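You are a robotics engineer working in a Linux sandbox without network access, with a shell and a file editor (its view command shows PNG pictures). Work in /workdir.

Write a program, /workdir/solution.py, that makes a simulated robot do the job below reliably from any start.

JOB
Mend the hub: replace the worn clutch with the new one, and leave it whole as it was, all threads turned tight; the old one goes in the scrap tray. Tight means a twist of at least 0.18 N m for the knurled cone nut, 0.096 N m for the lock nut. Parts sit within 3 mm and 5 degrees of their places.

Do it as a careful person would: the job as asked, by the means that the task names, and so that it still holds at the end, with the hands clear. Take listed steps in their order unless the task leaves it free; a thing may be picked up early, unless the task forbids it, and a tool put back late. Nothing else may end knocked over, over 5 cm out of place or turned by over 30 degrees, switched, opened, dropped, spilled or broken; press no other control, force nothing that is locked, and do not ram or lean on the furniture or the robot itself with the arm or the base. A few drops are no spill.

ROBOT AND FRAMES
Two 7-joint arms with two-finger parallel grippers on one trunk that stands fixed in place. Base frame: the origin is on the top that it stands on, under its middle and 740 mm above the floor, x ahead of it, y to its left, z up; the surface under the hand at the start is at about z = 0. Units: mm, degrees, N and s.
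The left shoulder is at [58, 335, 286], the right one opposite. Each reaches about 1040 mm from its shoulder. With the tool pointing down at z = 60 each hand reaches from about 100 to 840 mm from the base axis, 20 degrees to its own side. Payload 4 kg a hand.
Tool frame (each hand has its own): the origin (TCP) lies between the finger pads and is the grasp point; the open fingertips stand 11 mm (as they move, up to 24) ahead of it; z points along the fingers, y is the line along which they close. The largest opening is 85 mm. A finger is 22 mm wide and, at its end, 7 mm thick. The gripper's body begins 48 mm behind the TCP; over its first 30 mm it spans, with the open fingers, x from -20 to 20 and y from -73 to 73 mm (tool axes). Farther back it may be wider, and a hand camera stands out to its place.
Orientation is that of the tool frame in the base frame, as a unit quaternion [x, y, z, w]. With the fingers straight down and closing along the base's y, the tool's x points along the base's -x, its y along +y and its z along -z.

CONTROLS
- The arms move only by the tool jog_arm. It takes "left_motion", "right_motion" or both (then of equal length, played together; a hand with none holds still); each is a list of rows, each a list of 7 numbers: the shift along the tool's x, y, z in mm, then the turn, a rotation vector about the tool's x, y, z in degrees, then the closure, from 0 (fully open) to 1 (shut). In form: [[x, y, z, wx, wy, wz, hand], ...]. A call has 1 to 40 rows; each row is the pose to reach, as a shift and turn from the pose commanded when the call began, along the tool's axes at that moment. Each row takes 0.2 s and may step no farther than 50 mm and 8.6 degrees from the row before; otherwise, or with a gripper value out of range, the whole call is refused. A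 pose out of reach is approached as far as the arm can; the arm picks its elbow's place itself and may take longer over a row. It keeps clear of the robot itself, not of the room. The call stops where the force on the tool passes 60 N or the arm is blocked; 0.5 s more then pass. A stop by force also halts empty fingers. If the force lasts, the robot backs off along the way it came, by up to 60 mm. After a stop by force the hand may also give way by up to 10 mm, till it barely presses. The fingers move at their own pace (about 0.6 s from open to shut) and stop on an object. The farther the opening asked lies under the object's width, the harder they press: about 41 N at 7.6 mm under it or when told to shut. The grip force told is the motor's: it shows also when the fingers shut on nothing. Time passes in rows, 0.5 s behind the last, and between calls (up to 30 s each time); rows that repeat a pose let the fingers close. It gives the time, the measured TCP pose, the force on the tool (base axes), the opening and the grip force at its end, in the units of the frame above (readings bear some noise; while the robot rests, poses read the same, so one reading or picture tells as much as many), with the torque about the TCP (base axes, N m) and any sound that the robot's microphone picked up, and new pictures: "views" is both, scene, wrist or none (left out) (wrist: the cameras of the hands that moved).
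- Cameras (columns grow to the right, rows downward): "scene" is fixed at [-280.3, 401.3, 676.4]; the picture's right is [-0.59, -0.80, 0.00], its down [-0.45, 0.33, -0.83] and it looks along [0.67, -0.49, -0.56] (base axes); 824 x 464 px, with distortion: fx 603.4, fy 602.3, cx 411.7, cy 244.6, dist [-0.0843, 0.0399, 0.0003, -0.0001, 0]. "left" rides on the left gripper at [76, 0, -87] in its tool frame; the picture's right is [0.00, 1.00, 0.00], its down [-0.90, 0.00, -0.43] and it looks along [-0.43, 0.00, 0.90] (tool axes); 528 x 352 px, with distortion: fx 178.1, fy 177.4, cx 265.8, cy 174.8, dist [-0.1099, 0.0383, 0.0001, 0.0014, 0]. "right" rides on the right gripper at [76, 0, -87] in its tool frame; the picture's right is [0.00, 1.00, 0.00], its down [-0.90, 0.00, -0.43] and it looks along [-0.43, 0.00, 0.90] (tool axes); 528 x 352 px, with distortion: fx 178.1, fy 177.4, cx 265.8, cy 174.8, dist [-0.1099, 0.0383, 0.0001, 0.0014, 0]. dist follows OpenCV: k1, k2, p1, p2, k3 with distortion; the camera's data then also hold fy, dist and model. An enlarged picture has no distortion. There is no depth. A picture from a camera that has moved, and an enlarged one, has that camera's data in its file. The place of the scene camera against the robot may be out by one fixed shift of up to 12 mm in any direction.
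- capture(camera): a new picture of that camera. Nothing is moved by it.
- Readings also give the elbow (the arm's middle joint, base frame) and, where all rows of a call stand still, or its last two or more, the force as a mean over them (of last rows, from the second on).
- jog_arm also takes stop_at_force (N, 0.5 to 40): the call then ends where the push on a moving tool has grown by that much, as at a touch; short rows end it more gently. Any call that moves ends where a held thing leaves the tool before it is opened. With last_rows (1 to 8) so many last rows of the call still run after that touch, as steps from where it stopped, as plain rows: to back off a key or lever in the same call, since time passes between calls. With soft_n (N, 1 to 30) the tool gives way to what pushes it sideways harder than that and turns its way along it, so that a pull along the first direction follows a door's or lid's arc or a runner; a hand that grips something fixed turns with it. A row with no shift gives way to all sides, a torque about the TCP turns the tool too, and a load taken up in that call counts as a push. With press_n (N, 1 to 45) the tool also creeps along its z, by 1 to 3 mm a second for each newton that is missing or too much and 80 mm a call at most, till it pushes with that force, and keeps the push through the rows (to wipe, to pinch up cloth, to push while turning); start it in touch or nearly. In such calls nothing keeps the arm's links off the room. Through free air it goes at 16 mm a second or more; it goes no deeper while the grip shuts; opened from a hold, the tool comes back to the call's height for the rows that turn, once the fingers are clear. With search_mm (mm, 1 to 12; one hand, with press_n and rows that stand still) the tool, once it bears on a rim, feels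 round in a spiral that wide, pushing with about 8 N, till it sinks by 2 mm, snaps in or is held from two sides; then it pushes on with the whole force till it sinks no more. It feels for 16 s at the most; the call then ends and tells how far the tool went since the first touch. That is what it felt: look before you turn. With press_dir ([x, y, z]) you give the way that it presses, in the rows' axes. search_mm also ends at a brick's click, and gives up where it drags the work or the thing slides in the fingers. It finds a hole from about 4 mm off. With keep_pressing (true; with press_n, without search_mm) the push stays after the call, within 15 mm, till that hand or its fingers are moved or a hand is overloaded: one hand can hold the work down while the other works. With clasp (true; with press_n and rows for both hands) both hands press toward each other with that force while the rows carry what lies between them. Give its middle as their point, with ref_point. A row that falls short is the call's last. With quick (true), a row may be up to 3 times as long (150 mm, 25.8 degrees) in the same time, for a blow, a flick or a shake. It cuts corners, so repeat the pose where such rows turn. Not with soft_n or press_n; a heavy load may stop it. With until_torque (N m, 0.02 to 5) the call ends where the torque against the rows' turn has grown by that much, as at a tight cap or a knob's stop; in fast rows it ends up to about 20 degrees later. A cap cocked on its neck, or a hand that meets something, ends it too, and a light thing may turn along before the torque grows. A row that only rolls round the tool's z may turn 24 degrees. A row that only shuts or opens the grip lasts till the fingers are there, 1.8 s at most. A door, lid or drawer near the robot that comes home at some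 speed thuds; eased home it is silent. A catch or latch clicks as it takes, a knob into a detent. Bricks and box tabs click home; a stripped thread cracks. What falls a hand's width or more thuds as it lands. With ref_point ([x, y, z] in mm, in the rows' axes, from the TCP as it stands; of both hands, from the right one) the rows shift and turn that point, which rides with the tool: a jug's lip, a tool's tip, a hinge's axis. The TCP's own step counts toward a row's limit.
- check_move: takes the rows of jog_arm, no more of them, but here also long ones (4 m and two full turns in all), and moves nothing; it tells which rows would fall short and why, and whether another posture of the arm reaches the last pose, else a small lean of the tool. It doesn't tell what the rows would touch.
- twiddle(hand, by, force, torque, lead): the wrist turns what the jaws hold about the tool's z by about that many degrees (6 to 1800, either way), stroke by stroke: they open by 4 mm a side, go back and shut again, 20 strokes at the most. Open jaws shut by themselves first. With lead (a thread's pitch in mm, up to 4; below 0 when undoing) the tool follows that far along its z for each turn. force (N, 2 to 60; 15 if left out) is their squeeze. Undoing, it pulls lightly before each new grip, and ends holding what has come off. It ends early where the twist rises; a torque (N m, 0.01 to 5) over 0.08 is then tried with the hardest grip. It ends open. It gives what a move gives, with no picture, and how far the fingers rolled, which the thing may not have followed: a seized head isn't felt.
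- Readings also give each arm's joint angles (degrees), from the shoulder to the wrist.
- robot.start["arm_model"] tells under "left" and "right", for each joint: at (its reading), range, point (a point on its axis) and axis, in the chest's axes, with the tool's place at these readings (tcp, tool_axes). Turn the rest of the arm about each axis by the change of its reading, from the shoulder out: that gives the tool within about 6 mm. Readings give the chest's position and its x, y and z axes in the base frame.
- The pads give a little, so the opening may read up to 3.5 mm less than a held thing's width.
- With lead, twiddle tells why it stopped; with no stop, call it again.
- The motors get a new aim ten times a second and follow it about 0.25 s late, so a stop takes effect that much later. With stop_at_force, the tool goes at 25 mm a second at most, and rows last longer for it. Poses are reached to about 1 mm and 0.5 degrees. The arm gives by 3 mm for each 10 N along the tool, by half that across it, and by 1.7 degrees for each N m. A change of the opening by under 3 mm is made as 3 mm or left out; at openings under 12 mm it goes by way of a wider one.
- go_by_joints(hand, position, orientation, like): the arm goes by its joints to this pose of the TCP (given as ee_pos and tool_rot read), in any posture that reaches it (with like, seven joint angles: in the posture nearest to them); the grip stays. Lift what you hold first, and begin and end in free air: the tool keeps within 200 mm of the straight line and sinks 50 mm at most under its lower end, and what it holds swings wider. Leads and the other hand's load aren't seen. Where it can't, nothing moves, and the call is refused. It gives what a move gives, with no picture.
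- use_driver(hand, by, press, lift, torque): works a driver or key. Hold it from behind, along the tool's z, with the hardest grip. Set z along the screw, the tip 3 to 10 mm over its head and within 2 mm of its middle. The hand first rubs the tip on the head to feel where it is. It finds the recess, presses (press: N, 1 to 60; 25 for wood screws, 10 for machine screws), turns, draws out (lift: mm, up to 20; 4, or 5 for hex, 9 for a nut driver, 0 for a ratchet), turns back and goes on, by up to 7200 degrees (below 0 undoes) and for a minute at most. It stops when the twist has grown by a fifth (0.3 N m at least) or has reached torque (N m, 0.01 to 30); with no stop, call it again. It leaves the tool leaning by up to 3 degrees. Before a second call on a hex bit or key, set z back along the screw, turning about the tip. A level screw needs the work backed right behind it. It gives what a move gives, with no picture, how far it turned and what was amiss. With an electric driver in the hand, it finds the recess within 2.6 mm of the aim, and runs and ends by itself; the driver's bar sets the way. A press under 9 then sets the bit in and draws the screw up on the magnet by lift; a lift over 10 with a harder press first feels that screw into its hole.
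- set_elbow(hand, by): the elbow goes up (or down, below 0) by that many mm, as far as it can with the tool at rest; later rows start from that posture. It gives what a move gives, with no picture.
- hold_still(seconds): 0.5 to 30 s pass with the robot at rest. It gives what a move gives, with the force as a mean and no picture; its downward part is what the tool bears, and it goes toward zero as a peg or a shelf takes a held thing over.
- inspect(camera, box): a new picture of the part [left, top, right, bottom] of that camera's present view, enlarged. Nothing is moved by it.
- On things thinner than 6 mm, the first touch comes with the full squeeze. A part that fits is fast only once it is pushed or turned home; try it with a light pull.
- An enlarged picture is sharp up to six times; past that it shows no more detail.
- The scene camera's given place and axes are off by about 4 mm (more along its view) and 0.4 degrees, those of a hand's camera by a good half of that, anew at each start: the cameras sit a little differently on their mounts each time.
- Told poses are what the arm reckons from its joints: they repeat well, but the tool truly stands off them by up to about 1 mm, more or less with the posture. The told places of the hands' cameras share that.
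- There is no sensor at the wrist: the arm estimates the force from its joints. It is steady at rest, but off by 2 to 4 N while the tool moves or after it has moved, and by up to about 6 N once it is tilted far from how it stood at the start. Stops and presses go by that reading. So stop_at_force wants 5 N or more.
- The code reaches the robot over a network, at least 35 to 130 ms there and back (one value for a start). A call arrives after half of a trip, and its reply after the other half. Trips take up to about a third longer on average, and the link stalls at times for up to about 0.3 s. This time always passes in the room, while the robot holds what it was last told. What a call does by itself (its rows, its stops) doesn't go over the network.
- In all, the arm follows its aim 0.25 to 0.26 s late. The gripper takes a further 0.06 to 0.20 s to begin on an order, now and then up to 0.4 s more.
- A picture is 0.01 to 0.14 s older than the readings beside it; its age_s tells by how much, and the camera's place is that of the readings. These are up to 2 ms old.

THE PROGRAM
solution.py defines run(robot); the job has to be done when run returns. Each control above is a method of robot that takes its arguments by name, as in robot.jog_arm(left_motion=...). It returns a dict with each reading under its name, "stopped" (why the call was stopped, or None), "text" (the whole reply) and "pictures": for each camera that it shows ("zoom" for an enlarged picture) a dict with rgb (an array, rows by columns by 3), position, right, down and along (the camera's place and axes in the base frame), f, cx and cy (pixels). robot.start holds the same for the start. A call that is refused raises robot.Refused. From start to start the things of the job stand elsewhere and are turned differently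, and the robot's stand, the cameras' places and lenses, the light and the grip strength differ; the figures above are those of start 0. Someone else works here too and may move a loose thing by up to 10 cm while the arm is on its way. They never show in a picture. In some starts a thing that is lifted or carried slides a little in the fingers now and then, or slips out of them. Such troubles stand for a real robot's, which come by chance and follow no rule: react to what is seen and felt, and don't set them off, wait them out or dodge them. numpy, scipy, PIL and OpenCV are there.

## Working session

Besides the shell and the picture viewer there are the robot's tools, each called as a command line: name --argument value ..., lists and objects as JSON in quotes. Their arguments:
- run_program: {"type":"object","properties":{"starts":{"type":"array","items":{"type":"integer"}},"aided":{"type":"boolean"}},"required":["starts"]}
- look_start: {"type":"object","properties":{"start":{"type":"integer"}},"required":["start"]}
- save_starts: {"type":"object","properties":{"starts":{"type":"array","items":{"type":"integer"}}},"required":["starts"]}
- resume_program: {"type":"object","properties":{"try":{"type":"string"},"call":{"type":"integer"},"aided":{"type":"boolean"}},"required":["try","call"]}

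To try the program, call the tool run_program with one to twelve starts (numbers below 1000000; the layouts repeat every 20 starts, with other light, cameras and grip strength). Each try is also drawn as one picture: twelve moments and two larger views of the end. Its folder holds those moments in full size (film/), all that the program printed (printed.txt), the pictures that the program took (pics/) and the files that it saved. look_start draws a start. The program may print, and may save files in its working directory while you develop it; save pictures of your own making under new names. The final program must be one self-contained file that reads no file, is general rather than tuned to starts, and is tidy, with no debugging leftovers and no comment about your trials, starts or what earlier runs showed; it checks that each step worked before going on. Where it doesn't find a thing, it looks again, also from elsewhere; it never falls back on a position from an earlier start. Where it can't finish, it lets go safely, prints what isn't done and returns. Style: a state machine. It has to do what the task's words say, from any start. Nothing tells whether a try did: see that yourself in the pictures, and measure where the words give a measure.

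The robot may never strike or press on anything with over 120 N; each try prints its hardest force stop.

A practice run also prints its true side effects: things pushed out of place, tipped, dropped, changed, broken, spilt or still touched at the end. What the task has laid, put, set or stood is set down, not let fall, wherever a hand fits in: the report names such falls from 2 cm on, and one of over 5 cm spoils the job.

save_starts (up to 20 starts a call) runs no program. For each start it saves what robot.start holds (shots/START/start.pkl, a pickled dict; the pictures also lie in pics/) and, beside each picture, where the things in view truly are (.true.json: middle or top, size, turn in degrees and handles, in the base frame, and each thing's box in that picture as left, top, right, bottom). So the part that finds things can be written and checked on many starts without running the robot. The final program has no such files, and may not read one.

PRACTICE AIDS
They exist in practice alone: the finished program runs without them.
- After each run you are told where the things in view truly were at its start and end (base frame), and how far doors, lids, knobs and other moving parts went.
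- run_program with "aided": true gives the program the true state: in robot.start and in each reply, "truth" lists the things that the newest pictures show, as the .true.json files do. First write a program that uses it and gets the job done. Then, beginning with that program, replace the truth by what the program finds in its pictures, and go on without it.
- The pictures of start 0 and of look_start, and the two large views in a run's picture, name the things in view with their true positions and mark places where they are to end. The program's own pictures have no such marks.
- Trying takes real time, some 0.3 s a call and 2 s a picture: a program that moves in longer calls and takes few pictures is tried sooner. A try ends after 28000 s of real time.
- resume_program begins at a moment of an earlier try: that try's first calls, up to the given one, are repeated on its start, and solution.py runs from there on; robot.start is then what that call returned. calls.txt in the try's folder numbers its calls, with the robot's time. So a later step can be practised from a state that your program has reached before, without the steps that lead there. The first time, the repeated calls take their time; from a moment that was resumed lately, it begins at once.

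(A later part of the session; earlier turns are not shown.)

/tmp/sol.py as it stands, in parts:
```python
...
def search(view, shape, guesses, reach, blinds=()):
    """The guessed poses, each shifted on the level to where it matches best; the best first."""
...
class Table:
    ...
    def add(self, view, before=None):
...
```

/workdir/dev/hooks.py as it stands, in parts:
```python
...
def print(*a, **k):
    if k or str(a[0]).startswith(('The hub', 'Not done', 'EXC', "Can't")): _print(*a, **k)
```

```bash
cd /workdir && for r in 020_start29 020_start31 025_start88 028_start107; do f=runs/$r/log.txt; n=$(grep -n "was blocked" $f | head -1 | cut -d: -f1); echo == $r; sed -n "$((n-4)),$((n+1))p" $f | cut -c1-150; done; echo; echo "moves with |q3|>60 (by run):"; python3 - <<'EOF'
import re,glob,collections
C=collections.Counter(); N=0
for f in sorted(glob.glob('/workdir/runs/0[23][0-9]_*/log.txt')):
    if not re.search(r'/0(26|28|31|36|37|38)_',f): continue
    st=None; seen=set(); N+=1
    for l in open(f):
        if l.startswith('STATE'): st=l.split()[1]
        m=re.search(r'q3567=\[(-?\d+), (-?\d+), (-?\d+), (-?\d+)\] ez=(\d+)',l)
        if m and st!='survey' and abs(int(m[1]))>60 and st not in seen:
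            seen.add(st); print(f.split('/')[-2],int(f.split('start')[1].split('/')[0])%20,st,l[2:118].strip())
print(N)
EOF
```

```text
== 020_start29
  #205 jog10 t=424 p=[ 570.1 -257.1   97.5] yaw=120 ln=63.6 F=[ 1 -1 -4] w=43.7 g=41 q3567=[-46, -6, 97, 123] ez=359 the right forearm leant on someth
TROUBLE set_down the right arm stopped short: no room
  TRUTH lock nut [111. 130.   5.] 0; cone nut [300. 221.   6.] 0; sprocket [ 419. -211.   16.] 0; shell [ 566. -251.   95.] 2; new clutch [223. -26.  
STATE recover #207 t=424 stack=1 held=shell
  #209 jog1 t=427 p=[ 571.1 -257.3  100.6] yaw=120 ln=63.1 F=[ 0 -1 -6] w=43.7 g=41 q3567=[-46, -6, 97, 123] ez=362 the right forearm leant on somethi
STATE set_down #209 t=427 stack=1 held=shell
== 020_start31
  #205 jog30 t=421 p=[164.8  96.5 224.9] yaw=130 ln=64.9 F=[-1 -2 -6] w=43.5 g=38 q3567=[96, 15, 22, 69] ez=437 
STATE set_down #205 t=421 stack=1 held=shell
  #207 jog2 t=422 p=[164.4  96.3 265.1] yaw=130 ln=64.9 F=[ 2 -2 -6] w=43.5 g=38 q3567=[91, 10, 25, 67] ez=465 
  #208 jog13 t=425 p=[ 375.  -212.5  264.2] yaw=150 ln=65.1 F=[-1 -1 -3] w=43.5 g=38 q3567=[87, 15, 106, 92] ez=364 
  #209 jog7 t=428 p=[ 388.1 -214.9  161.3] yaw=150 ln=62.6 F=[-2 -2 -4] w=43.5 g=38 q3567=[92, 26, 102, 99] ez=305 the right forearm leant on somethin
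TROUBLE set_down the right arm stopped short: stopped in row 7 (right hand): the arm was blocked (forearm on something outside); the commanded pose is
== 025_start88
  #507 jog3 t=880 p=[ 632.1 -293.6   89.9] yaw=110 ln=44.9 F=[ 0 -1 -1] w=60.7 g=40 q3567=[13, -46, 96, 137] ez=448 
STATE set_down #507 t=880 stack=1 held=shell
  #509 jog3 t=882 p=[ 632.4 -294.1  170.1] yaw=110 ln=45.0 F=[-1  1  0] w=60.7 g=40 q3567=[12, -45, 102, 131] ez=485 
  #510 jog10 t=885 p=[471.1 -68.7 170.5] yaw=150 ln=45.2 F=[ 1  0 -2] w=60.7 g=40 q3567=[7, -34, 99, 144] ez=533 
  #511 jog4 t=886 p=[470.6 -68.4  80.4] yaw=150 ln=45.2 F=[2 1 1] w=60.7 g=39 q3567=[5, -33, 91, 149] ez=487 the right wrist leant on something, up to
TROUBLE set_down the right arm stopped short: stopped in row 4 (right hand): the arm was blocked; the commanded pose is now the measured one
== 028_start107
   TRAY True [ 100.  -127.5    0. ] 
  #202 jog10 t=409 p=[  85.2 -152.1  230. ] yaw=140 ln=11.8 F=[ 1 -2 -2] w=32.4 g=33 tz=0.12 q3567=[43, 14, 58, 40] ez=652 
  #203 jog10 t=412 p=[ 100.7 -126.6  229.5] yaw=220 ln=12.0 F=[ 1 -2  0] w=32.4 g=32 tz=-0.06 q3567=[72, 24, 74, 103] ez=626 
  #204 set0 t=414 p=[ 100.5 -126.4  229.6] yaw=220 ln=12.0 F=[ 1  0 -1] w=32.4 g=33 tz=-0.10 q3567=[79, 7, 67, 134] ez=694 
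  #205 jog5 t=420 p=[ 102.9 -131.3  154.9] yaw=219 ln=10.4 F=[ 4 -2 -1] w=32.4 g=33 tz=-0.07 q3567=[94, 21, 49, 121] ez=669 stops so far: 1 | stopped 
TROUBLE scrap the right arm stopped short: stopped in row 5 (right hand): the arm was blocked; the commanded pose is now the measured one

moves with |q3|>60 (by run):
026_start100 0 measure_hub #29 jog6 t=41 p=[207.7  96.1 195.7] yaw=71 ln=-0.2 F=[2 0 1] w=85.3 g=0 q3567=[-85, 55, 84, -48] ez=532
026_start100 0 find_tray #37 jog4 t=50 p=[208.   97.2 319.2] yaw=191 ln=0.1 F=[-1 -2 -1] w=85.3 g=0 q3567=[-95, 51, 101, 76] ez=561
026_start100 0 unscrew #58 jog24 t=82 p=[209.  100.4 166.2] yaw=-60 ln=-0.0 F=[-2 -1  0] w=29.2 g=0 q3567=[70, -43, 70, -91] ez=587
026_start100 0 take_off #69 jog1 t=156 p=[208.8 100.2 218. ] yaw=-60 ln=0.0 F=[ 0  1 -1] w=36.0 g=0 q3567=[75, -40, 77, -93] ez=602
026_start100 0 pick_up #202 jog12 t=406 p=[ 349.6 -177.8  114.4] yaw=16 ln=23.5 F=[-2 -3 -1] w=49.7 g=0 q3567=[-86, -89, -60, 66] ez=579
026_start100 0 recover #204 jog5 t=408 p=[ 349.3 -178.5  210.2] yaw=16 ln=23.6 F=[ 0 -1  0] w=49.7 g=0 q3567=[-109, -113, -65, 90] ez=613
026_start100 0 screw_on #323 jog24 t=584 p=[208.9 100.4 159.3] yaw=191 ln=-0.0 F=[ 0 -1 -2] w=34.9 g=0 q3567=[-77, 54, 76, 73] ez=539
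026_start100 0 check #397 jog3 t=781 p=[209.5 100.  320.4] yaw=110 ln=0.2 F=[ 0 -2 -1] w=36.4 g=0 q3567=[-68, 31, 88, 12] ez=637
026_start101 1 measure_hub #29 jog6 t=45 p=[208.3  49.9 195.4] yaw=68 ln=-0.1 F=[0 0 2] w=85.2 g=0 q3567=[-86, 52, 80, -51] ez=557
026_start101 1 find_tray #37 jog4 t=54 p=[209.6  49.1 320.7] yaw=188 ln=0.1 F=[0 0 1] w=85.2 g=0 q3567=[-102, 49, 101, 71] ez=564
026_start101 1 unscrew #58 jog24 t=90 p=[208.5  50.  166.5] yaw=-60 ln=-0.2 F=[1 1 0] w=29.2 g=0 q3567=[74, -42, 65, -86] ez=609
026_start101 1 take_off #69 jog1 t=162 p=[209.   49.8 217.6] yaw=-60 ln=0.0 F=[ 0 -1  0] w=36.4 g=0 q3567=[81, -39, 74, -87] ez=615
026_start101 1 screw_on #336 jog24 t=621 p=[209.7  50.  158.9] yaw=189 ln=0.1 F=[ 0 -1  0] w=34.9 g=0 q3567=[-84, 56, 77, 67] ez=535
026_start101 1 pick_up #358 jog1 t=698 p=[209.3  49.8 198.9] yaw=88 ln=0.2 F=[ 2 -1  0] w=37.2 g=0 q3567=[-66, 36, 67, -15] ez=629
026_start101 1 check #411 jog3 t=824 p=[209.5  49.8 320.2] yaw=110 ln=0.3 F=[1 0 1] w=36.0 g=0 q3567=[-80, 33, 87, 9] ez=641
026_start102 2 measure_hub #29 jog6 t=43 p=[162.2 102.6 195.3] yaw=77 ln=0.2 F=[-1  0  1] w=85.2 g=0 q3567=[-86, 55, 84, -49] ez=533
026_start102 2 find_tray #37 jog4 t=52 p=[161.4 101.8 320.7] yaw=197 ln=0.1 F=[-1 -1  1] w=85.2 g=0 q3567=[-97, 51, 101, 75] ez=563
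026_start102 2 unscrew #58 jog24 t=89 p=[160.9 100.1 166. ] yaw=-60 ln=-0.2 F=[-1  2  0] w=29.2 g=0 q3567=[70, -42, 68, -97] ez=597
026_start102 2 take_off #69 jog1 t=163 p=[161.5 100.1 217.5] yaw=-60 ln=-0.1 F=[ 0 -1  1] w=36.4 g=0 q3567=[75, -39, 75, -99] ez=610
026_start102 2 search_for #302 jog9 t=556 p=[ 301.2 -324.4  430.3] yaw=154 ln=12.2 F=[-1  2  1] w=85.2 g=0 q3567=[68, 10, 107, 130] ez=680
026_start102 2 screw_on #361 jog24 t=636 p=[161.5  99.8 158.5] yaw=197 ln=-0.2 F=[-1 -1  3] w=34.8 g=0 q3567=[-81, 56, 78, 70] ez=530
026_start102 2 pick_up #387 jog4 t=720 p=[160.7  99.2 320.1] yaw=67 ln=0.1 F=[0 0 0] w=36.8 g=0 q3567=[-62, 26, 85, -33] ez=655
026_start102 2 check #441 jog3 t=845 p=[161.2  99.7 320.1] yaw=120 ln=0.2 F=[0 2 0] w=36.0 g=0 q3567=[-77, 36, 90, 11] ez=626
026_start108 8 measure_hub #29 jog6 t=53 p=[160.  148.  194.6] yaw=78 ln=-0.0 F=[0 0 2] w=85.2 g=0 q3567=[-86, 58, 88, -46] ez=508
026_start108 8 find_tray #37 jog4 t=62 p=[159.8 147.9 320. ] yaw=198 ln=0.2 F=[-2  0  1] w=85.2 g=0 q3567=[-92, 53, 103, 80] ez=552
026_start108 8 unscrew #58 jog24 t=96 p=[159.9 149.9 166.4] yaw=-60 ln=-0.1 F=[-2  1  1] w=29.2 g=0 q3567=[61, -40, 70, -104] ez=589
026_start108 8 take_off #69 jog1 t=171 p=[161.2 149.5 217.7] yaw=-60 ln=-0.1 F=[-2  0  0] w=36.4 g=0 q3567=[65, -37, 77, -106] ez=604
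026_start108 8 pick_up #227 jog5 t=454 p=[165.6 145.7 320.3] yaw=140 ln=0.0 F=[-2  0  0] w=62.8 g=0 q3567=[67, -32, 91, 89] ez=629
026_start108 8 screw_on #315 jog24 t=576 p=[161.2 150.  159.5] yaw=198 ln=-0.0 F=[-2  0  1] w=35.2 g=0 q3567=[-72, 52, 76, 78] ez=539
026_start108 8 check #392 jog3 t=778 p=[160.4 149.6 320.4] yaw=121 ln=-0.1 F=[-2  0 -1] w=36.4 g=0 q3567=[-65, 34, 91, 16] ez=621
026_start113 13 measure_hub #29 jog6 t=45 p=[450.9  86.3 194.9] yaw=47 ln=0.1 F=[0 1 0] w=85.2 g=0 q3567=[-74, 56, 89, -34] ez=506
026_start113 13 find_tray #37 jog4 t=53 p=[451.   86.2 320.5] yaw=167 ln=0.0 F=[-2 -1 -1] w=85.2 g=0 q3567=[-82, 58, 107, 92] ez=533
026_start113 13 unscrew #58 jog24 t=85 p=[450.6  89.2 167.5] yaw=270 ln=-0.2 F=[ 0 -1  2] w=29.1 g=0 q3567=[68, -50, 83, -104] ez=521
026_start113 13 take_off #69 jog1 t=162 p=[449.9  88.4 218.2] yaw=-90 ln=-0.2 F=[1 0 1] w=36.0 g=0 q3567=[67, -46, 88, -107] ez=544
026_start113 13 search_for #95 jog9 t=210 p=[ 300.4 -325.   430.3] yaw=154 ln=11.9 F=[0 0 4] w=85.2 g=0 q3567=[68, 5, 106, 141] ez=697
026_start113 13 pick_up #226 jog13 t=440 p=[167.1  37.4  91.4] yaw=200 ln=35.0 F=[-1  0  0] w=49.5 g=0 q3567=[-79, 40, 81, 96] ez=397
026_start113 13 screw_on #338 jog24 t=590 p=[449.7  88.9 159.6] yaw=167 ln=-0.1 F=[-2 -1  0] w=34.8 g=0 q3567=[-62, 48, 79, 89] ez=522
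026_start114 14 measure_hub #29 jog6 t=39 p=[210.2  52.5 195.3] yaw=69 ln=0.3 F=[-1 -1  2] w=85.2 g=0 q3567=[-87, 53, 80, -51] ez=553
026_start114 14 find_tray #37 jog4 t=48 p=[209.   51.8 320. ] yaw=188 ln=-0.0 F=[-2  0 -1] w=85.2 g=0 q3567=[-102, 50, 102, 71] ez=562
026_start114 14 unscrew #58 jog24 t=82 p=[210.3  50.5 166.5] yaw=-60 ln=-0.1 F=[-3  0  0] w=29.2 g=0 q3567=[79, -46, 69, -82] ez=590
026_start114 14 take_off #69 jog1 t=153 p=[210.8  49.2 218.1] yaw=-60 ln=-0.1 F=[-3  0  0] w=36.4 g=0 q3567=[84, -40, 76, -85] ez=608
026_start114 14 screw_on #352 jog24 t=599 p=[210.4  49.4 159.5] yaw=189 ln=0.1 F=[-4  1  1] w=34.4 g=0 q3567=[-84, 56, 76, 67] ez=538
026_start114 14 pick_up #374 jog1 t=674 p=[210.1  49.  199.5] yaw=89 ln=0.0 F=[-2  2  0] w=36.4 g=0 q3567=[-63, 34, 65, -12] ez=637
026_start114 14 check #430 jog3 t=797 p=[210.6  49.4 319.7] yaw=109 ln=0.1 F=[-3  1  0] w=36.4 g=0 q3567=[-79, 32, 87, 9] ez=643
026_start115 15 measure_hub #29 jog6 t=42 p=[209.7   1.1 194.9] yaw=66 ln=0.0 F=[ 1 -1  0] w=85.2 g=0 q3567=[-86, 47, 74, -50] ez=589
026_start115 15 find_tray #37 jog4 t=51 p=[208.8   0.3 319.9] yaw=186 ln=0.1 F=[-1 -1  0] w=85.2 g=0 q3567=[-109, 47, 101, 65] ez=564
026_start115 15 search_for #47 jog4 t=67 p=[ 183.6 -129.7  153.6] yaw=-0 ln=11.9 F=[ 0 -1  0] w=85.2 g=0 q3567=[-67, 33, 40, -104] ez=702
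026_start115 15 unscrew #50 jog1 t=70 p=[ 183.6 -129.7  154. ] yaw=-0 ln=12.0 F=[ 0 -1  0] w=36.5 g=0 q3567=[-67, 33, 40, -104] ez=702
026_start115 15 take_off #70 jog1 t=164 p=[210.    0.6 217.1] yaw=-60 ln=-0.0 F=[-1 -1  0] w=36.5 g=0 q3567=[86, -36, 70, -84] ez=634
026_start115 15 scrap #189 jog2 t=399 p=[ 336.9 -220.6  230.3] yaw=-20 ln=12.1 F=[0 0 0] w=32.8 g=37 q3567=[67, 22, 52, -68] ez=704
026_start115 15 pick_up #205 jog6 t=422 p=[ 390.6 -241.4  320.6] yaw=160 ln=-0.2 F=[ 0 -1  0] w=50.0 g=0 q3567=[121, 6, 76, 141] ez=704
026_start115 15 screw_on #328 jog24 t=614 p=[209.1   0.7 159.4] yaw=185 ln=0.1 F=[ 0 -2  0] w=34.8 g=0 q3567=[-94, 59, 81, 58] ez=512
026_start115 15 check #406 jog3 t=812 p=[210.3   0.5 319.3] yaw=110 ln=0.0 F=[ 0 -1 -1] w=36.5 g=0 q3567=[-93, 35, 88, 5] ez=634
026_start116 16 measure_hub #29 jog6 t=40 p=[210.2 100.3 194.9] yaw=71 ln=0.0 F=[0 0 0] w=85.3 g=0 q3567=[-85, 56, 84, -48] ez=529
026_start116 16 find_tray #37 jog4 t=49 p=[209.3  99.7 320.3] yaw=191 ln=0.1 F=[-1  0 -2] w=85.3 g=0 q3567=[-95, 51, 102, 77] ez=562
026_start116 16 unscrew #88 jog24 t=119 p=[209.8 100.4 167.2] yaw=-60 ln=-0.1 F=[-1  1 -1] w=29.3 g=0 q3567=[66, -41, 68, -93] ez=598
026_start116 16 take_off #99 jog1 t=193 p=[209.7 100.  218.3] yaw=-60 ln=-0.1 F=[0 0 0] w=36.4 g=0 q3567=[74, -40, 77, -94] ez=603
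026_start116 16 pick_up #228 jog13 t=431 p=[ 363.1 -126.6   93.1] yaw=-60 ln=35.1 F=[-1 -1  2] w=49.6 g=0 q3567=[-64, -113, -93, 3] ez=508
026_start116 16 put_on #246 jog11 t=452 p=[213.3  93.8 196.3] yaw=120 ln=34.9 F=[-2  0 -1] w=32.3 g=38 q3567=[-112, -106, -71, 176] ez=359
026_start116 16 screw_on #348 jog24 t=599 p=[209.7  99.8 159.5] yaw=191 ln=-0.1 F=[-2  0  0] w=34.9 g=0 q3567=[-83, 58, 80, 70] ez=516
026_start116 16 check #422 jog3 t=798 p=[209.7  99.9 320.2] yaw=110 ln=0.2 F=[-1  1  2] w=36.4 g=0 q3567=[-70, 33, 89, 10] ez=632
026_start118 18 measure_hub #29 jog6 t=43 p=[206.4 102.5 194.9] yaw=71 ln=0.2 F=[0 1 0] w=85.2 g=0 q3567=[-86, 56, 85, -48] ez=527
026_start118 18 find_tray #37 jog4 t=52 p=[205.9 102.6 320.2] yaw=192 ln=0.1 F=[ 0  0 -2] w=85.2 g=0 q3567=[-95, 51, 102, 77] ez=560
026_start118 18 unscrew #81 jog24 t=122 p=[209.2 100.6 165.9] yaw=-60 ln=0.1 F=[-1  0  0] w=29.3 g=0 q3567=[66, -41, 68, -93] ez=597
026_start118 18 take_off #92 jog1 t=196 p=[210.  100.1 217.8] yaw=-59 ln=0.0 F=[ 0  1 -1] w=36.5 g=0 q3567=[74, -40, 77, -93] ez=602
026_start118 18 pick_up #221 jog12 t=438 p=[117.8  84.6 292.6] yaw=50 ln=-0.2 F=[ 0 -1 -2] w=49.7 g=0 q3567=[-89, -42, 92, 12] ez=596
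026_start118 18 set_down #234 jog6 t=456 p=[119.6  84.2 215.8] yaw=50 ln=-0.3 F=[ 0  2 -1] w=32.9 g=33 q3567=[-136, -20, 64, -10] ez=664
026_start118 18 put_on #259 jog5 t=492 p=[114.6 134.7 197.1] yaw=220 ln=34.9 F=[ 0  1 -2] w=32.4 g=31 q3567=[-161, -27, 104, 160] ez=557
026_start118 18 screw_on #354 jog12 t=627 p=[209.6 100.3 204.8] yaw=191 ln=-0.0 F=[0 1 1] w=42.0 g=0 q3567=[-68, 41, 74, 84] ez=598
026_start118 18 search_for #401 jog10 t=760 p=[ 301.  -324.7  430. ] yaw=154 ln=12.0 F=[-1  3  1] w=84.7 g=0 q3567=[64, 2, 106, 148] ez=703
026_start118 18 check #479 jog3 t=911 p=[210.5 100.4 320.5] yaw=120 ln=0.3 F=[ 0  1 -2] w=36.5 g=0 q3567=[-67, 31, 88, 22] ez=638
026_start119 19 measure_hub #29 jog6 t=53 p=[161.7 149.9 195.3] yaw=78 ln=0.2 F=[ 0 -2  2] w=85.2 g=0 q3567=[-86, 59, 88, -46] ez=508
026_start119 19 find_tray #37 jog4 t=62 p=[161.  149.1 320.5] yaw=198 ln=-0.0 F=[0 0 0] w=85.2 g=0 q3567=[-92, 53, 103, 80] ez=553
026_start119 19 unscrew #58 jog24 t=96 p=[158.8 150.  165.7] yaw=-60 ln=0.2 F=[ 0 -1  2] w=29.2 g=0 q3567=[62, -40, 70, -104] ez=587
026_start119 19 take_off #69 jog1 t=173 p=[158.8 149.3 217.5] yaw=-60 ln=-0.1 F=[ 0 -1  1] w=36.4 g=0 q3567=[62, -35, 75, -108] ez=611
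026_start119 19 scrap #192 jog12 t=406 p=[ 240.9 -172.2  230.2] yaw=250 ln=12.0 F=[ 1 -1  0] w=32.8 g=34 q3567=[-81, -24, 76, -112] ez=631
026_start119 19 pick_up #202 jog6 t=419 p=[ 240.7 -172.8  320.6] yaw=250 ln=-0.2 F=[ 2 -1  0] w=50.1 g=0 q3567=[-126, 13, 78, -167] ez=693
026_start119 19 set_down #272 jog14 t=529 p=[292.3  27.4  55.4] yaw=170 ln=45.1 F=[3 0 0] w=32.8 g=34 q3567=[-62, 22, 72, 107] ez=398
026_start119 19 screw_on #394 jog24 t=696 p=[159.9 147.9 159.2] yaw=198 ln=-0.0 F=[ 0 -1  1] w=35.2 g=0 q3567=[-70, 51, 74, 79] ez=547
026_start119 19 check #473 jog3 t=905 p=[159.1 149.2 320.2] yaw=110 ln=0.1 F=[ 2 -1  0] w=36.4 g=0 q3567=[-70, 37, 92, 3] ez=612
028_start103 3 measure_hub #29 jog6 t=42 p=[209.7  99.3 194.9] yaw=71 ln=0.3 F=[1 0 0] w=85.2 g=0 tz=0.07 q3567=[-86, 56, 84, -48] ez=529
028_start103 3 find_tray #37 jog4 t=50 p=[209.5  99.7 319.1] yaw=191 ln=0.2 F=[ 1 -2  1] w=85.2 g=0 tz=0.24 q3567=[-95, 51, 102, 77] ez=560
028_start103 3 unscrew #58 jog24 t=82 p=[210.2 100.9 167.2] yaw=-60 ln=0.1 F=[ 0 -1 -1] w=29.1 g=0 tz=-0.01 q3567=[70, -44, 70, -90] ez=587
028_start103 3 take_off #69 jog1 t=156 p=[210.1 100.4 218.1] yaw=-59 ln=-0.3 F=[ 0 -2  0] w=36.0 g=0 tz=0.00 q3567=[69, -37, 74, -96] ez=615
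028_start103 3 put_on #263 jog11 t=485 p=[214.8  95.4 195.8] yaw=130 ln=35.2 F=[ 1 -2 -2] w=32.5 g=44 tz=-0.16 q3567=[-77, 26, 40, 48] ez=
028_start103 3 screw_on #366 jog24 t=639 p=[210.6 101.2 159.3] yaw=191 ln=-0.1 F=[ 0 -1  2] w=34.4 g=0 tz=-0.03 q3567=[-77, 54, 75, 74] ez=5
028_start103 3 pick_up #390 jog4 t=717 p=[210.3 100.5 320.4] yaw=81 ln=0.2 F=[ 1 -1  0] w=36.4 g=0 tz=0.11 q3567=[-64, 29, 87, -15] ez=644
028_start103 3 check #443 jog3 t=837 p=[210.7 101.  320.3] yaw=120 ln=0.1 F=[-2 -1  0] w=36.0 g=0 tz=-0.05 q3567=[-67, 31, 88, 22] ez=637
028_start104 4 measure_hub #29 jog6 t=44 p=[108.4 101.1 195.3] yaw=84 ln=0.2 F=[1 1 0] w=85.3 g=0 tz=0.04 q3567=[-87, 55, 83, -50] ez=535
028_start104 4 find_tray #37 jog4 t=53 p=[108.5 100.6 319.3] yaw=204 ln=-0.0 F=[ 1 -1  0] w=85.3 g=0 tz=0.00 q3567=[-98, 51, 101, 74] ez=562
028_start104 4 search_for #54 set0 t=82 p=[  61.9 -579.   313.3] yaw=60 ln=12.0 F=[0 0 0] w=85.3 g=0 tz=0.00 q3567=[81, 7, 84, 139] ez=695
028_start104 4 unscrew #96 jog24 t=153 p=[109.9 101.  167.1] yaw=-60 ln=-0.1 F=[ 1 -1  0] w=29.2 g=0 tz=0.02 q3567=[68, -40, 66, -105] ez=6
< truncated lines 123-380 >
...=718 p=[109.5  99.6 319.9] yaw=84 ln=0.2 F=[1 1 0] w=36.7 g=0 tz=0.00 q3567=[-62, 24, 84, -23] ez=660
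036_start164 4 check #430 jog3 t=842 p=[109.3  99.5 320.2] yaw=140 ln=-0.1 F=[ 1  2 -1] w=36.3 g=0 tz=-0.03 q3567=[-78, 35, 89, 24] ez=63
036_start169 9 measure_hub #29 jog6 t=41 p=[212.7 100.1 195. ] yaw=71 ln=-0.2 F=[0 0 0] w=85.1 g=0 tz=-0.09 q3567=[-86, 56, 85, -48] ez=528
036_start169 9 find_tray #37 jog4 t=50 p=[212.3 100.2 320.3] yaw=190 ln=-0.0 F=[ 0 -1  0] w=85.1 g=0 tz=-0.17 q3567=[-95, 51, 102, 77] ez=562
036_start169 9 unscrew #65 jog24 t=97 p=[210.7 100.1 166.7] yaw=-60 ln=-0.1 F=[1 0 1] w=29.2 g=0 tz=-0.09 q3567=[70, -44, 70, -90] ez=586
036_start169 9 take_off #76 jog1 t=170 p=[211.1  99.9 218. ] yaw=-60 ln=0.1 F=[3 0 0] w=36.0 g=0 tz=-0.13 q3567=[70, -36, 74, -96] ez=615
036_start169 9 scrap #203 jog12 t=428 p=[ 260.  -284.5  230. ] yaw=230 ln=12.2 F=[ 0 -1  0] w=31.7 g=36 tz=-0.28 q3567=[-75, -19, 73, -10
036_start169 9 pick_up #239 jog7 t=478 p=[229.4 -79.4 320. ] yaw=60 ln=-0.1 F=[0 0 0] w=50.0 g=0 tz=-0.13 q3567=[-66, 3, 76, 2] ez=706
036_start169 9 screw_on #356 jog24 t=645 p=[211.  100.2 158.9] yaw=191 ln=-0.1 F=[0 0 3] w=34.7 g=0 tz=-0.23 q3567=[-80, 57, 78, 71] ez=525
036_start169 9 check #433 jog3 t=845 p=[211.  100.6 319.8] yaw=120 ln=0.0 F=[2 0 0] w=36.4 g=0 tz=-0.17 q3567=[-72, 35, 90, 20] ez=627
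037_start160 0 measure_hub #29 jog6 t=44 p=[211.2 100.4 195.2] yaw=71 ln=-0.1 F=[0 0 0] w=85.0 g=0 tz=0.04 q3567=[-85, 56, 85, -48] ez=529
037_start160 0 find_tray #37 jog4 t=52 p=[210.4 100.6 319.8] yaw=191 ln=-0.2 F=[ 0  1 -2] w=85.0 g=0 tz=0.06 q3567=[-95, 51, 102, 77] ez=562
037_start160 0 unscrew #66 jog24 t=102 p=[208.9 101.  166.8] yaw=-60 ln=0.0 F=[ 1  1 -1] w=29.0 g=0 tz=0.09 q3567=[66, -41, 68, -93] ez=597
037_start160 0 take_off #77 jog1 t=178 p=[208.8 100.5 218.1] yaw=-60 ln=0.0 F=[ 0  0 -2] w=36.4 g=0 tz=0.02 q3567=[75, -40, 77, -93] ez=602
037_start160 0 screw_on #371 jog24 t=703 p=[208.9 100.6 159.7] yaw=191 ln=0.2 F=[2 3 0] w=34.6 g=0 tz=0.07 q3567=[-79, 56, 77, 72] ez=531
037_start160 0 pick_up #394 jog4 t=781 p=[208.6 100.2 319.8] yaw=91 ln=0.3 F=[ 1  2 -3] w=36.8 g=0 tz=0.05 q3567=[-64, 29, 86, -5] ez=645
037_start160 0 check #446 jog3 t=903 p=[209.1 100.7 321.1] yaw=110 ln=0.2 F=[0 1 0] w=36.4 g=0 tz=0.08 q3567=[-67, 31, 88, 12] ez=638
037_start161 1 measure_hub #29 jog6 t=42 p=[210.6  52.7 195.3] yaw=68 ln=0.1 F=[ 0 -1  2] w=85.3 g=0 tz=-0.08 q3567=[-86, 52, 80, -50] ez=555
037_start161 1 find_tray #37 jog4 t=51 p=[211.3  52.6 320.5] yaw=188 ln=-0.2 F=[-1 -2  0] w=85.3 g=0 tz=-0.25 q3567=[-101, 50, 101, 71] ez=56
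037_start161 1 search_for #52 jog8 t=72 p=[ 280.7 -205.2  294.1] yaw=-60 ln=12.1 F=[-1 -4  1] w=85.3 g=0 tz=0.10 q3567=[-67, 0, 71, -87] ez=69
037_start161 1 unscrew #78 jog24 t=111 p=[208.8  50.6 166.7] yaw=-60 ln=-0.1 F=[ 0 -2  1] w=29.1 g=0 tz=-0.01 q3567=[77, -44, 69, -83] ez=5
037_start161 1 take_off #89 jog1 t=183 p=[209.4  50.6 217.9] yaw=-60 ln=0.0 F=[-1 -1 -2] w=36.4 g=0 tz=-0.19 q3567=[82, -40, 75, -87] ez=612
037_start161 1 screw_on #369 jog24 t=613 p=[209.1  51.6 158.8] yaw=189 ln=0.2 F=[-1 -2  1] w=34.8 g=0 tz=-0.11 q3567=[-83, 55, 75, 68] ez=54
037_start161 1 pick_up #393 jog1 t=690 p=[209.   50.6 198.8] yaw=69 ln=-0.2 F=[-3  1  0] w=36.9 g=0 tz=0.03 q3567=[-61, 32, 65, -31] ez=640
037_start161 1 check #446 jog3 t=810 p=[208.9  51.6 320. ] yaw=110 ln=0.2 F=[ 0  1 -1] w=36.4 g=0 tz=-0.13 q3567=[-80, 33, 87, 9] ez=640
037_start162 2 measure_hub #29 jog6 t=43 p=[162.8  98.4 195.2] yaw=76 ln=0.1 F=[0 0 0] w=85.2 g=0 tz=-0.17 q3567=[-86, 55, 83, -49] ez=536
037_start162 2 find_tray #37 jog4 t=52 p=[162.   97.4 320.6] yaw=197 ln=-0.1 F=[ 0  0 -1] w=85.2 g=0 tz=-0.30 q3567=[-97, 50, 101, 75] ez=564
037_start162 2 unscrew #58 jog24 t=86 p=[159.5  99.7 167. ] yaw=-60 ln=-0.1 F=[-1  1 -1] w=29.2 g=0 tz=-0.23 q3567=[67, -40, 66, -99] ez=60
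037_start162 2 take_off #69 jog1 t=159 p=[159.5  99.2 218.5] yaw=-60 ln=-0.1 F=[ 0 -1 -2] w=36.4 g=0 tz=-0.25 q3567=[74, -38, 75, -100] ez=6
037_start162 2 search_for #259 jog8 t=489 p=[ 300.2 -325.1  430.4] yaw=154 ln=12.1 F=[-1  0 -2] w=85.2 g=0 tz=-0.09 q3567=[68, 6, 106, 138] ez
037_start163 3 measure_hub #29 jog6 t=40 p=[210.1 101.3 194.9] yaw=71 ln=-0.1 F=[0 1 1] w=85.3 g=0 tz=0.01 q3567=[-85, 56, 85, -48] ez=528
037_start163 3 find_tray #37 jog4 t=48 p=[209.6 101.5 320.1] yaw=191 ln=-0.0 F=[ 1  0 -2] w=85.3 g=0 tz=-0.05 q3567=[-95, 51, 102, 77] ez=562
037_start163 3 unscrew #56 jog5 t=76 p=[283.1  20.  320. ] yaw=0 ln=-0.1 F=[ 1  0 -2] w=35.6 g=0 tz=-0.15 q3567=[-73, 29, 85, -85] ez=652
037_start163 3 take_off #75 jog1 t=167 p=[210.2  99.3 217.6] yaw=-60 ln=0.1 F=[ 0  1 -1] w=36.4 g=0 tz=0.00 q3567=[75, -40, 77, -93] ez=602
037_start163 3 put_on #234 jog13 t=438 p=[215.2  93.6 196. ] yaw=130 ln=35.2 F=[2 1 0] w=32.8 g=36 tz=0.17 q3567=[-93, 50, 52, 26] ez=471
037_start163 3 screw_on #335 jog24 t=577 p=[210.6  99.3 159. ] yaw=191 ln=-0.2 F=[0 1 2] w=34.8 g=0 tz=-0.06 q3567=[-80, 57, 78, 71] ez=527
037_start163 3 pick_up #357 jog1 t=652 p=[209.7  99.2 198.9] yaw=91 ln=0.0 F=[ 0 -1  0] w=36.4 g=0 tz=-0.10 q3567=[-62, 37, 70, -13] ez=610
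037_start163 3 check #411 jog3 t=777 p=[209.3  99.7 320.1] yaw=110 ln=-0.2 F=[ 0  2 -1] w=36.4 g=0 tz=-0.20 q3567=[-67, 31, 88, 12] ez=63
037_start165 5 measure_hub #29 jog6 t=42 p=[210.3  48.6 195.2] yaw=68 ln=0.0 F=[ 0 -1  0] w=85.1 g=0 tz=0.11 q3567=[-86, 52, 80, -50] ez=556
037_start165 5 find_tray #37 jog4 t=51 p=[210.8  47.9 320.7] yaw=188 ln=0.1 F=[ 0  0 -1] w=85.1 g=0 tz=-0.10 q3567=[-102, 49, 101, 71] ez=564
037_start165 5 unscrew #69 jog24 t=101 p=[210.1  49.7 166.7] yaw=-61 ln=-0.1 F=[-1 -1  0] w=29.3 g=0 tz=-0.02 q3567=[71, -40, 64, -88] ez=6
037_start165 5 take_off #80 jog1 t=172 p=[210.3  49.2 217.7] yaw=-61 ln=-0.1 F=[-1  0  0] w=36.1 g=0 tz=0.04 q3567=[83, -40, 75, -87] ez=610
037_start165 5 scrap #202 jog11 t=400 p=[ 213.2 -164.   230.4] yaw=-90 ln=11.9 F=[ 0 -2  0] w=32.7 g=43 tz=0.00 q3567=[-75, -24, 75, -97]
037_start165 5 pick_up #237 jog6 t=450 p=[ 332.7 -107.4  319.8] yaw=-70 ln=-0.1 F=[-1  0 -2] w=49.8 g=0 tz=0.04 q3567=[78, -13, 78, -91] ez
037_start165 5 put_on #252 jog5 t=470 p=[322.  -99.5 196.8] yaw=-10 ln=34.9 F=[2 0 0] w=32.7 g=43 tz=-0.10 q3567=[-75, 68, 75, -141] ez=65
037_start165 5 screw_on #358 jog24 t=630 p=[210.   49.5 158.9] yaw=189 ln=-0.2 F=[0 0 0] w=35.0 g=0 tz=0.08 q3567=[-85, 57, 77, 66] ez=534
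037_start165 5 check #437 jog3 t=829 p=[210.2  49.5 319.6] yaw=110 ln=0.2 F=[ 0 -1 -1] w=36.5 g=0 tz=0.14 q3567=[-79, 32, 86, 10] ez=644
037_start166 6 measure_hub #29 jog6 t=46 p=[208.  101.6 194.9] yaw=71 ln=-0.0 F=[ 1  0 -1] w=85.0 g=0 tz=0.08 q3567=[-85, 56, 84, -48] ez=529
037_start166 6 find_tray #37 jog4 t=55 p=[207.7 100.7 320.5] yaw=191 ln=0.1 F=[ 0 -1 -1] w=85.0 g=0 tz=0.03 q3567=[-95, 51, 102, 76] ez=561
037_start166 6 unscrew #58 jog24 t=88 p=[210.3 100.1 166.9] yaw=-60 ln=-0.1 F=[ 0  0 -1] w=29.0 g=0 tz=0.05 q3567=[69, -43, 70, -91] ez=590
037_start166 6 take_off #69 jog1 t=161 p=[210.5  99.9 218.4] yaw=-60 ln=-0.0 F=[ 2  0 -2] w=36.0 g=0 tz=-0.02 q3567=[74, -39, 76, -93] ez=60
037_start166 6 put_on #213 jog12 t=425 p=[215.5  93.9 196.7] yaw=130 ln=35.0 F=[1 1 0] w=31.1 g=38 tz=0.33 q3567=[-90, 46, 50, 30] ez=492
037_start166 6 screw_on #363 jog24 t=649 p=[211.   99.8 159.3] yaw=191 ln=-0.0 F=[ 0  0 -1] w=34.3 g=0 tz=0.12 q3567=[-80, 56, 78, 72] ez=52
037_start166 6 pick_up #385 jog1 t=727 p=[210.4  99.1 198.7] yaw=91 ln=0.2 F=[0 0 0] w=36.8 g=0 tz=0.12 q3567=[-62, 37, 70, -12] ez=613
037_start166 6 check #438 jog3 t=849 p=[210.2  99.1 320.1] yaw=100 ln=0.2 F=[ 0 -1 -1] w=36.4 g=0 tz=0.02 q3567=[-67, 31, 88, 2] ez=639
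037_start167 7 measure_hub #29 jog6 t=43 p=[451.9  93.  194.5] yaw=47 ln=0.0 F=[1 0 1] w=85.1 g=0 tz=0.12 q3567=[-74, 56, 89, -33] ez=502
037_start167 7 find_tray #37 jog4 t=52 p=[451.4  92.3 319.7] yaw=167 ln=0.3 F=[1 0 1] w=85.1 g=0 tz=0.02 q3567=[-82, 58, 107, 93] ez=531
037_start167 7 unscrew #59 jog24 t=88 p=[450.2  90.  167.4] yaw=270 ln=-0.0 F=[ 0 -1  1] w=29.3 g=0 tz=-0.01 q3567=[66, -49, 82, -105] ez=5
037_start167 7 take_off #70 jog1 t=166 p=[450.6  89.3 217.8] yaw=-90 ln=-0.2 F=[ 0 -1  2] w=36.3 g=0 tz=0.12 q3567=[66, -46, 87, -108] ez=54
037_start167 7 scrap #190 jog11 t=394 p=[  99.9 -127.7  229.9] yaw=220 ln=12.1 F=[ 0 -1  1] w=32.3 g=32 tz=0.00 q3567=[72, 24, 74, 105] e
037_start167 7 screw_on #353 jog24 t=644 p=[450.3  89.2 159.1] yaw=167 ln=-0.2 F=[ 0 -1  2] w=34.8 g=0 tz=0.10 q3567=[-61, 48, 79, 89] ez=52
037_start168 8 measure_hub #29 jog6 t=56 p=[159.5 151.6 194.8] yaw=78 ln=0.1 F=[1 0 0] w=85.3 g=0 tz=0.04 q3567=[-86, 59, 88, -46] ez=507
037_start168 8 find_tray #37 jog4 t=66 p=[158.9 152.1 320.8] yaw=198 ln=-0.0 F=[ 1  0 -1] w=85.3 g=0 tz=-0.08 q3567=[-91, 54, 103, 80] ez=553
037_start168 8 unscrew #58 jog24 t=100 p=[159.8 150.6 167. ] yaw=-60 ln=-0.1 F=[0 0 0] w=29.2 g=0 tz=0.04 q3567=[62, -41, 70, -104] ez=586
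037_start168 8 take_off #69 jog1 t=175 p=[160.1 150.  218.1] yaw=-60 ln=0.0 F=[1 0 1] w=36.5 g=0 tz=-0.08 q3567=[64, -37, 76, -107] ez=604
037_start168 8 screw_on #313 jog24 t=581 p=[159.9 149.9 160.2] yaw=198 ln=-0.1 F=[ 0 -1  0] w=34.8 g=0 tz=0.04 q3567=[-70, 50, 74, 79] ez=54
037_start168 8 check #392 jog3 t=792 p=[159.7 149.7 319.5] yaw=110 ln=0.2 F=[0 1 0] w=36.5 g=0 tz=0.00 q3567=[-70, 37, 92, 4] ez=612
037_start175 15 measure_hub #29 jog6 t=44 p=[213.7   0.3 194.8] yaw=65 ln=0.2 F=[ 0  0 -2] w=85.2 g=0 tz=0.12 q3567=[-86, 47, 73, -50] ez=589
037_start175 15 find_tray #37 jog4 t=52 p=[212.9  -0.4 320.4] yaw=185 ln=0.1 F=[-1  1 -1] w=85.2 g=0 tz=0.02 q3567=[-109, 47, 101, 66] ez=564
037_start175 15 unscrew #58 jog24 t=85 p=[210.2   1.  166.7] yaw=-60 ln=0.0 F=[0 0 0] w=29.1 g=0 tz=0.03 q3567=[86, -46, 68, -75] ez=596
037_start175 15 take_off #69 jog1 t=155 p=[209.8   0.4 217.9] yaw=-60 ln=-0.2 F=[ 0  0 -2] w=36.3 g=0 tz=-0.12 q3567=[91, -39, 74, -79] ez=61
037_start175 15 screw_on #422 jog24 t=742 p=[209.9   0.9 158.8] yaw=186 ln=0.1 F=[-1  0 -1] w=35.1 g=0 tz=-0.15 q3567=[-83, 52, 69, 67] ez=57
037_start175 15 pick_up #443 jog1 t=815 p=[209.8   1.4 198.8] yaw=96 ln=-0.0 F=[-1  0  0] w=36.9 g=0 tz=-0.19 q3567=[-81, 42, 70, -15] ez=61
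037_start175 15 check #496 jog3 t=935 p=[209.1   0.3 320.2] yaw=110 ln=0.2 F=[0 1 0] w=36.3 g=0 tz=-0.13 q3567=[-93, 34, 88, 6] ez=637
037_start178 18 measure_hub #29 jog6 t=41 p=[210.2  99.  194.9] yaw=71 ln=-0.0 F=[-1  0 -1] w=85.0 g=0 tz=0.04 q3567=[-86, 56, 84, -48] ez=529
037_start178 18 find_tray #37 jog4 t=49 p=[209.3  98.8 320.4] yaw=191 ln=-0.2 F=[-1  0 -1] w=85.0 g=0 tz=0.00 q3567=[-95, 51, 102, 76] ez=562
037_start178 18 unscrew #69 jog11 t=98 p=[209.4 100.4 210.5] yaw=-49 ln=-0.3 F=[ 0 -1 -1] w=35.7 g=0 tz=0.00 q3567=[68, -37, 73, -86] ez=615
037_start178 18 take_off #86 jog1 t=186 p=[209.5 100.5 218.6] yaw=-60 ln=0.0 F=[ 0  0 -2] w=36.4 g=0 tz=-0.01 q3567=[70, -37, 75, -96] ez=613
037_start178 18 pick_up #215 jog11 t=421 p=[117.9  85.1 289.3] yaw=60 ln=-0.1 F=[-1  0 -1] w=49.7 g=0 tz=-0.04 q3567=[-89, -42, 92, 22] ez=5
037_start178 18 set_down #228 jog6 t=439 p=[119.4  84.5 215.1] yaw=60 ln=-0.1 F=[ 0 -1 -2] w=32.5 g=40 tz=0.08 q3567=[-136, -20, 64, 1] ez=66
037_start178 18 screw_on #349 jog12 t=610 p=[210.8 100.1 205.3] yaw=191 ln=0.1 F=[0 1 0] w=41.6 g=0 tz=0.13 q3567=[-69, 41, 74, 84] ez=597
037_start178 18 check #433 jog3 t=828 p=[210.3 100.3 320.4] yaw=120 ln=0.2 F=[0 0 0] w=36.0 g=0 tz=0.13 q3567=[-68, 31, 88, 22] ez=637
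037_start184 4 measure_hub #29 jog6 t=45 p=[111.6  99.8 195.2] yaw=83 ln=-0.2 F=[ 0 -1 -1] w=85.1 g=0 tz=0.06 q3567=[-86, 54, 83, -49] ez=540
037_start184 4 find_tray #37 jog4 t=54 p=[111.9 100.6 319.9] yaw=203 ln=0.2 F=[ 1  0 -1] w=85.1 g=0 tz=-0.07 q3567=[-98, 50, 101, 74] ez=564
037_start184 4 search_for #46 jog8 t=67 p=[  62.2 -578.8  320.1] yaw=60 ln=12.5 F=[ 0  0 -1] w=85.1 g=0 tz=-0.05 q3567=[66, 26, 96, 103] ez=60
037_start184 4 unscrew #149 jog24 t=207 p=[110.4 100.3 166.8] yaw=-60 ln=0.2 F=[-1 -1  0] w=29.1 g=0 tz=0.09 q3567=[66, -38, 65, -106] ez=6
037_start184 4 take_off #160 jog1 t=279 p=[110.8  99.8 218.2] yaw=-60 ln=0.1 F=[-1 -1 -2] w=36.4 g=0 tz=-0.03 q3567=[70, -34, 72, -109] ez=6
037_start184 4 scrap #282 jog13 t=512 p=[ 243.6 -246.8  229.9] yaw=230 ln=12.0 F=[ 0  1 -1] w=31.6 g=36 tz=0.17 q3567=[-72, -23, 78, -110
037_start184 4 screw_on #404 jog11 t=690 p=[110.8  99.6 244.4] yaw=203 ln=0.1 F=[ 0  0 -1] w=41.7 g=0 tz=0.11 q3567=[-66, 33, 75, 90] ez=634
037_start184 4 pick_up #434 jog4 t=784 p=[110.5  99.  320.4] yaw=103 ln=0.2 F=[-1  1 -1] w=36.4 g=0 tz=-0.04 q3567=[-65, 26, 85, -4] ez=656
037_start184 4 check #489 jog3 t=909 p=[110.6  99.1 320. ] yaw=130 ln=0.1 F=[ 0  2 -2] w=36.4 g=0 tz=-0.01 q3567=[-72, 31, 87, 18] ez=643
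037_start189 9 measure_hub #29 jog6 t=41 p=[211.6 101.  195.2] yaw=71 ln=0.2 F=[-1  0  1] w=85.3 g=0 tz=0.21 q3567=[-86, 56, 84, -48] ez=528
037_start189 9 find_tray #37 jog4 t=49 p=[210.9 100.6 320.4] yaw=191 ln=0.1 F=[ 1 -1 -1] w=85.3 g=0 tz=0.17 q3567=[-95, 51, 102, 77] ez=561
037_start189 9 search_for #47 jog4 t=67 p=[ 208.1 -491.3  153.6] yaw=240 ln=11.9 F=[ 0 -1  0] w=85.3 g=0 tz=0.32 q3567=[-63, 29, 42, -116] ez=
037_start189 9 unscrew #76 jog24 t=111 p=[210.  100.4 167.1] yaw=-60 ln=0.0 F=[-1 -1  0] w=29.3 g=0 tz=0.23 q3567=[66, -41, 68, -93] ez=597
037_start189 9 take_off #87 jog1 t=185 p=[210.1 100.7 217.7] yaw=-60 ln=0.1 F=[-2  0 -1] w=36.0 g=0 tz=0.05 q3567=[74, -40, 77, -93] ez=601
037_start189 9 scrap #212 jog13 t=419 p=[ 257.7 -281.9  230. ] yaw=220 ln=12.0 F=[ 0  0 -1] w=32.1 g=40 tz=0.10 q3567=[-76, -20, 75, -116
037_start189 9 pick_up #278 jog5 t=502 p=[214.4  95.  320. ] yaw=120 ln=0.0 F=[-1  0  0] w=63.1 g=0 tz=0.14 q3567=[68, -27, 87, 76] ez=650
037_start189 9 screw_on #367 jog24 t=618 p=[211.2 100.6 159. ] yaw=191 ln=-0.0 F=[-1  0 -1] w=34.9 g=0 tz=0.15 q3567=[-80, 57, 79, 71] ez=52
037_start189 9 check #444 jog3 t=829 p=[210.1 101.1 320. ] yaw=120 ln=0.1 F=[-2  0  0] w=36.0 g=0 tz=-0.06 q3567=[-68, 31, 88, 22] ez=636
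038_start162 2 measure_hub #29 jog6 t=44 p=[161.4  97.4 194.5] yaw=77 ln=-0.1 F=[1 0 0] w=85.2 g=0 tz=-0.19 q3567=[-86, 54, 83, -49] ez=537
038_start162 2 find_tray #37 jog4 t=53 p=[161.9  97.6 319.9] yaw=197 ln=0.2 F=[ 0  0 -1] w=85.2 g=0 tz=-0.17 q3567=[-97, 50, 101, 75] ez=563
038_start162 2 unscrew #58 jog24 t=88 p=[159.3  99.8 167. ] yaw=-60 ln=-0.2 F=[ 0 -1 -1] w=29.2 g=0 tz=-0.17 q3567=[67, -40, 66, -98] ez=60
038_start162 2 take_off #69 jog1 t=161 p=[159.4  99.2 217.9] yaw=-60 ln=-0.1 F=[-1  0  0] w=36.4 g=0 tz=-0.23 q3567=[74, -38, 75, -100] ez=6
038_start162 2 screw_on #312 jog24 t=551 p=[159.9 100.4 159.7] yaw=197 ln=0.1 F=[-1  0 -1] w=34.9 g=0 tz=-0.13 q3567=[-77, 53, 74, 73] ez=54
038_start162 2 pick_up #336 jog4 t=631 p=[159.6  99.9 319.8] yaw=87 ln=-0.1 F=[ 0 -1  0] w=36.7 g=0 tz=0.05 q3567=[-63, 27, 85, -14] ez=652
038_start162 2 check #390 jog3 t=763 p=[159.6  99.4 320. ] yaw=120 ln=0.0 F=[-1 -1  0] w=36.4 g=0 tz=-0.13 q3567=[-77, 36, 90, 11] ez=626
59
```

```bash
cd /workdir && cmp solution.py dev/solution_v9.py && echo same; cat dev/t_tight.py | head -20; python3 dev/t_tight.py runs/038_start162 runs/041_start9 runs/041_start14 runs/037_start160 runs/037_start165 | cut -c1-200 | head -14
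```

```text
same
import sys,glob,pickle,re,numpy as np
for run in sys.argv[1:]:
    R=pickle.load(open(run+'/rec.pkl','rb')); L=open(run+'/log.txt').read()
    if 'STATE check' not in L: continue
    out=[]
    for name,key in (('cone nut','knurled cone nut'),('lock nut','lock nut')):
        rs=[r for r in R if r['state']=='screw_on' and r['part']==name and r['truth']]
        ends=[r['truths'][key] for r in R if r['state']=='check' and key in r['truths']]
        if rs and ends:
            a,b=rs[-1]['truth'],ends[0]
            out.append(f"{name}: laid {a['yaw']:.0f} z{a['centre'][2]:.1f} end {b['yaw']:.0f} z{b['centre'][2]:.1f} past={(a['yaw']-b['yaw']+180)%360-180:.0f}")
    segs=re.findall(r'STATE screw_on.*?(?=STATE)',L,re.S)
    for s in segs[-2:]:
        w=[(float(a),int(b)) for a,b in re.findall(r'jog2 .*? w=([\d.]+) g=(\d+)',s) if int(b)>5]
        out.append(f"n={len(w)} w={w[0][0]}->{w[-1][0]} g={w[0][1]}")
    print(run[5:],' | '.join(out))
038_start162 n=11 w=24.8->26.0 g=30 | n=7 w=19.2->20.4 g=37
041_start9 cone nut: laid -117 z140.0 end -123 z134.0 past=6 | lock nut: laid 160 z151.0 end 160 z145.0 past=0 | n=11 w=24.8->25.5 g=32 | n=7 w=18.9->20.4 g=24
041_start14 cone nut: laid -166 z140.0 end -168 z134.0 past=2 | lock nut: laid -120 z151.0 end -120 z145.0 past=0 | n=12 w=25.6->25.9 g=30 | n=7 w=19.3->20.3 g=26
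037_start160 n=10 w=25.2->25.9 g=30 | n=7 w=19.2->20.3 g=22
037_start165 n=13 w=24.7->25.8 g=34 | n=7 w=19.4->20.5 g=33
```

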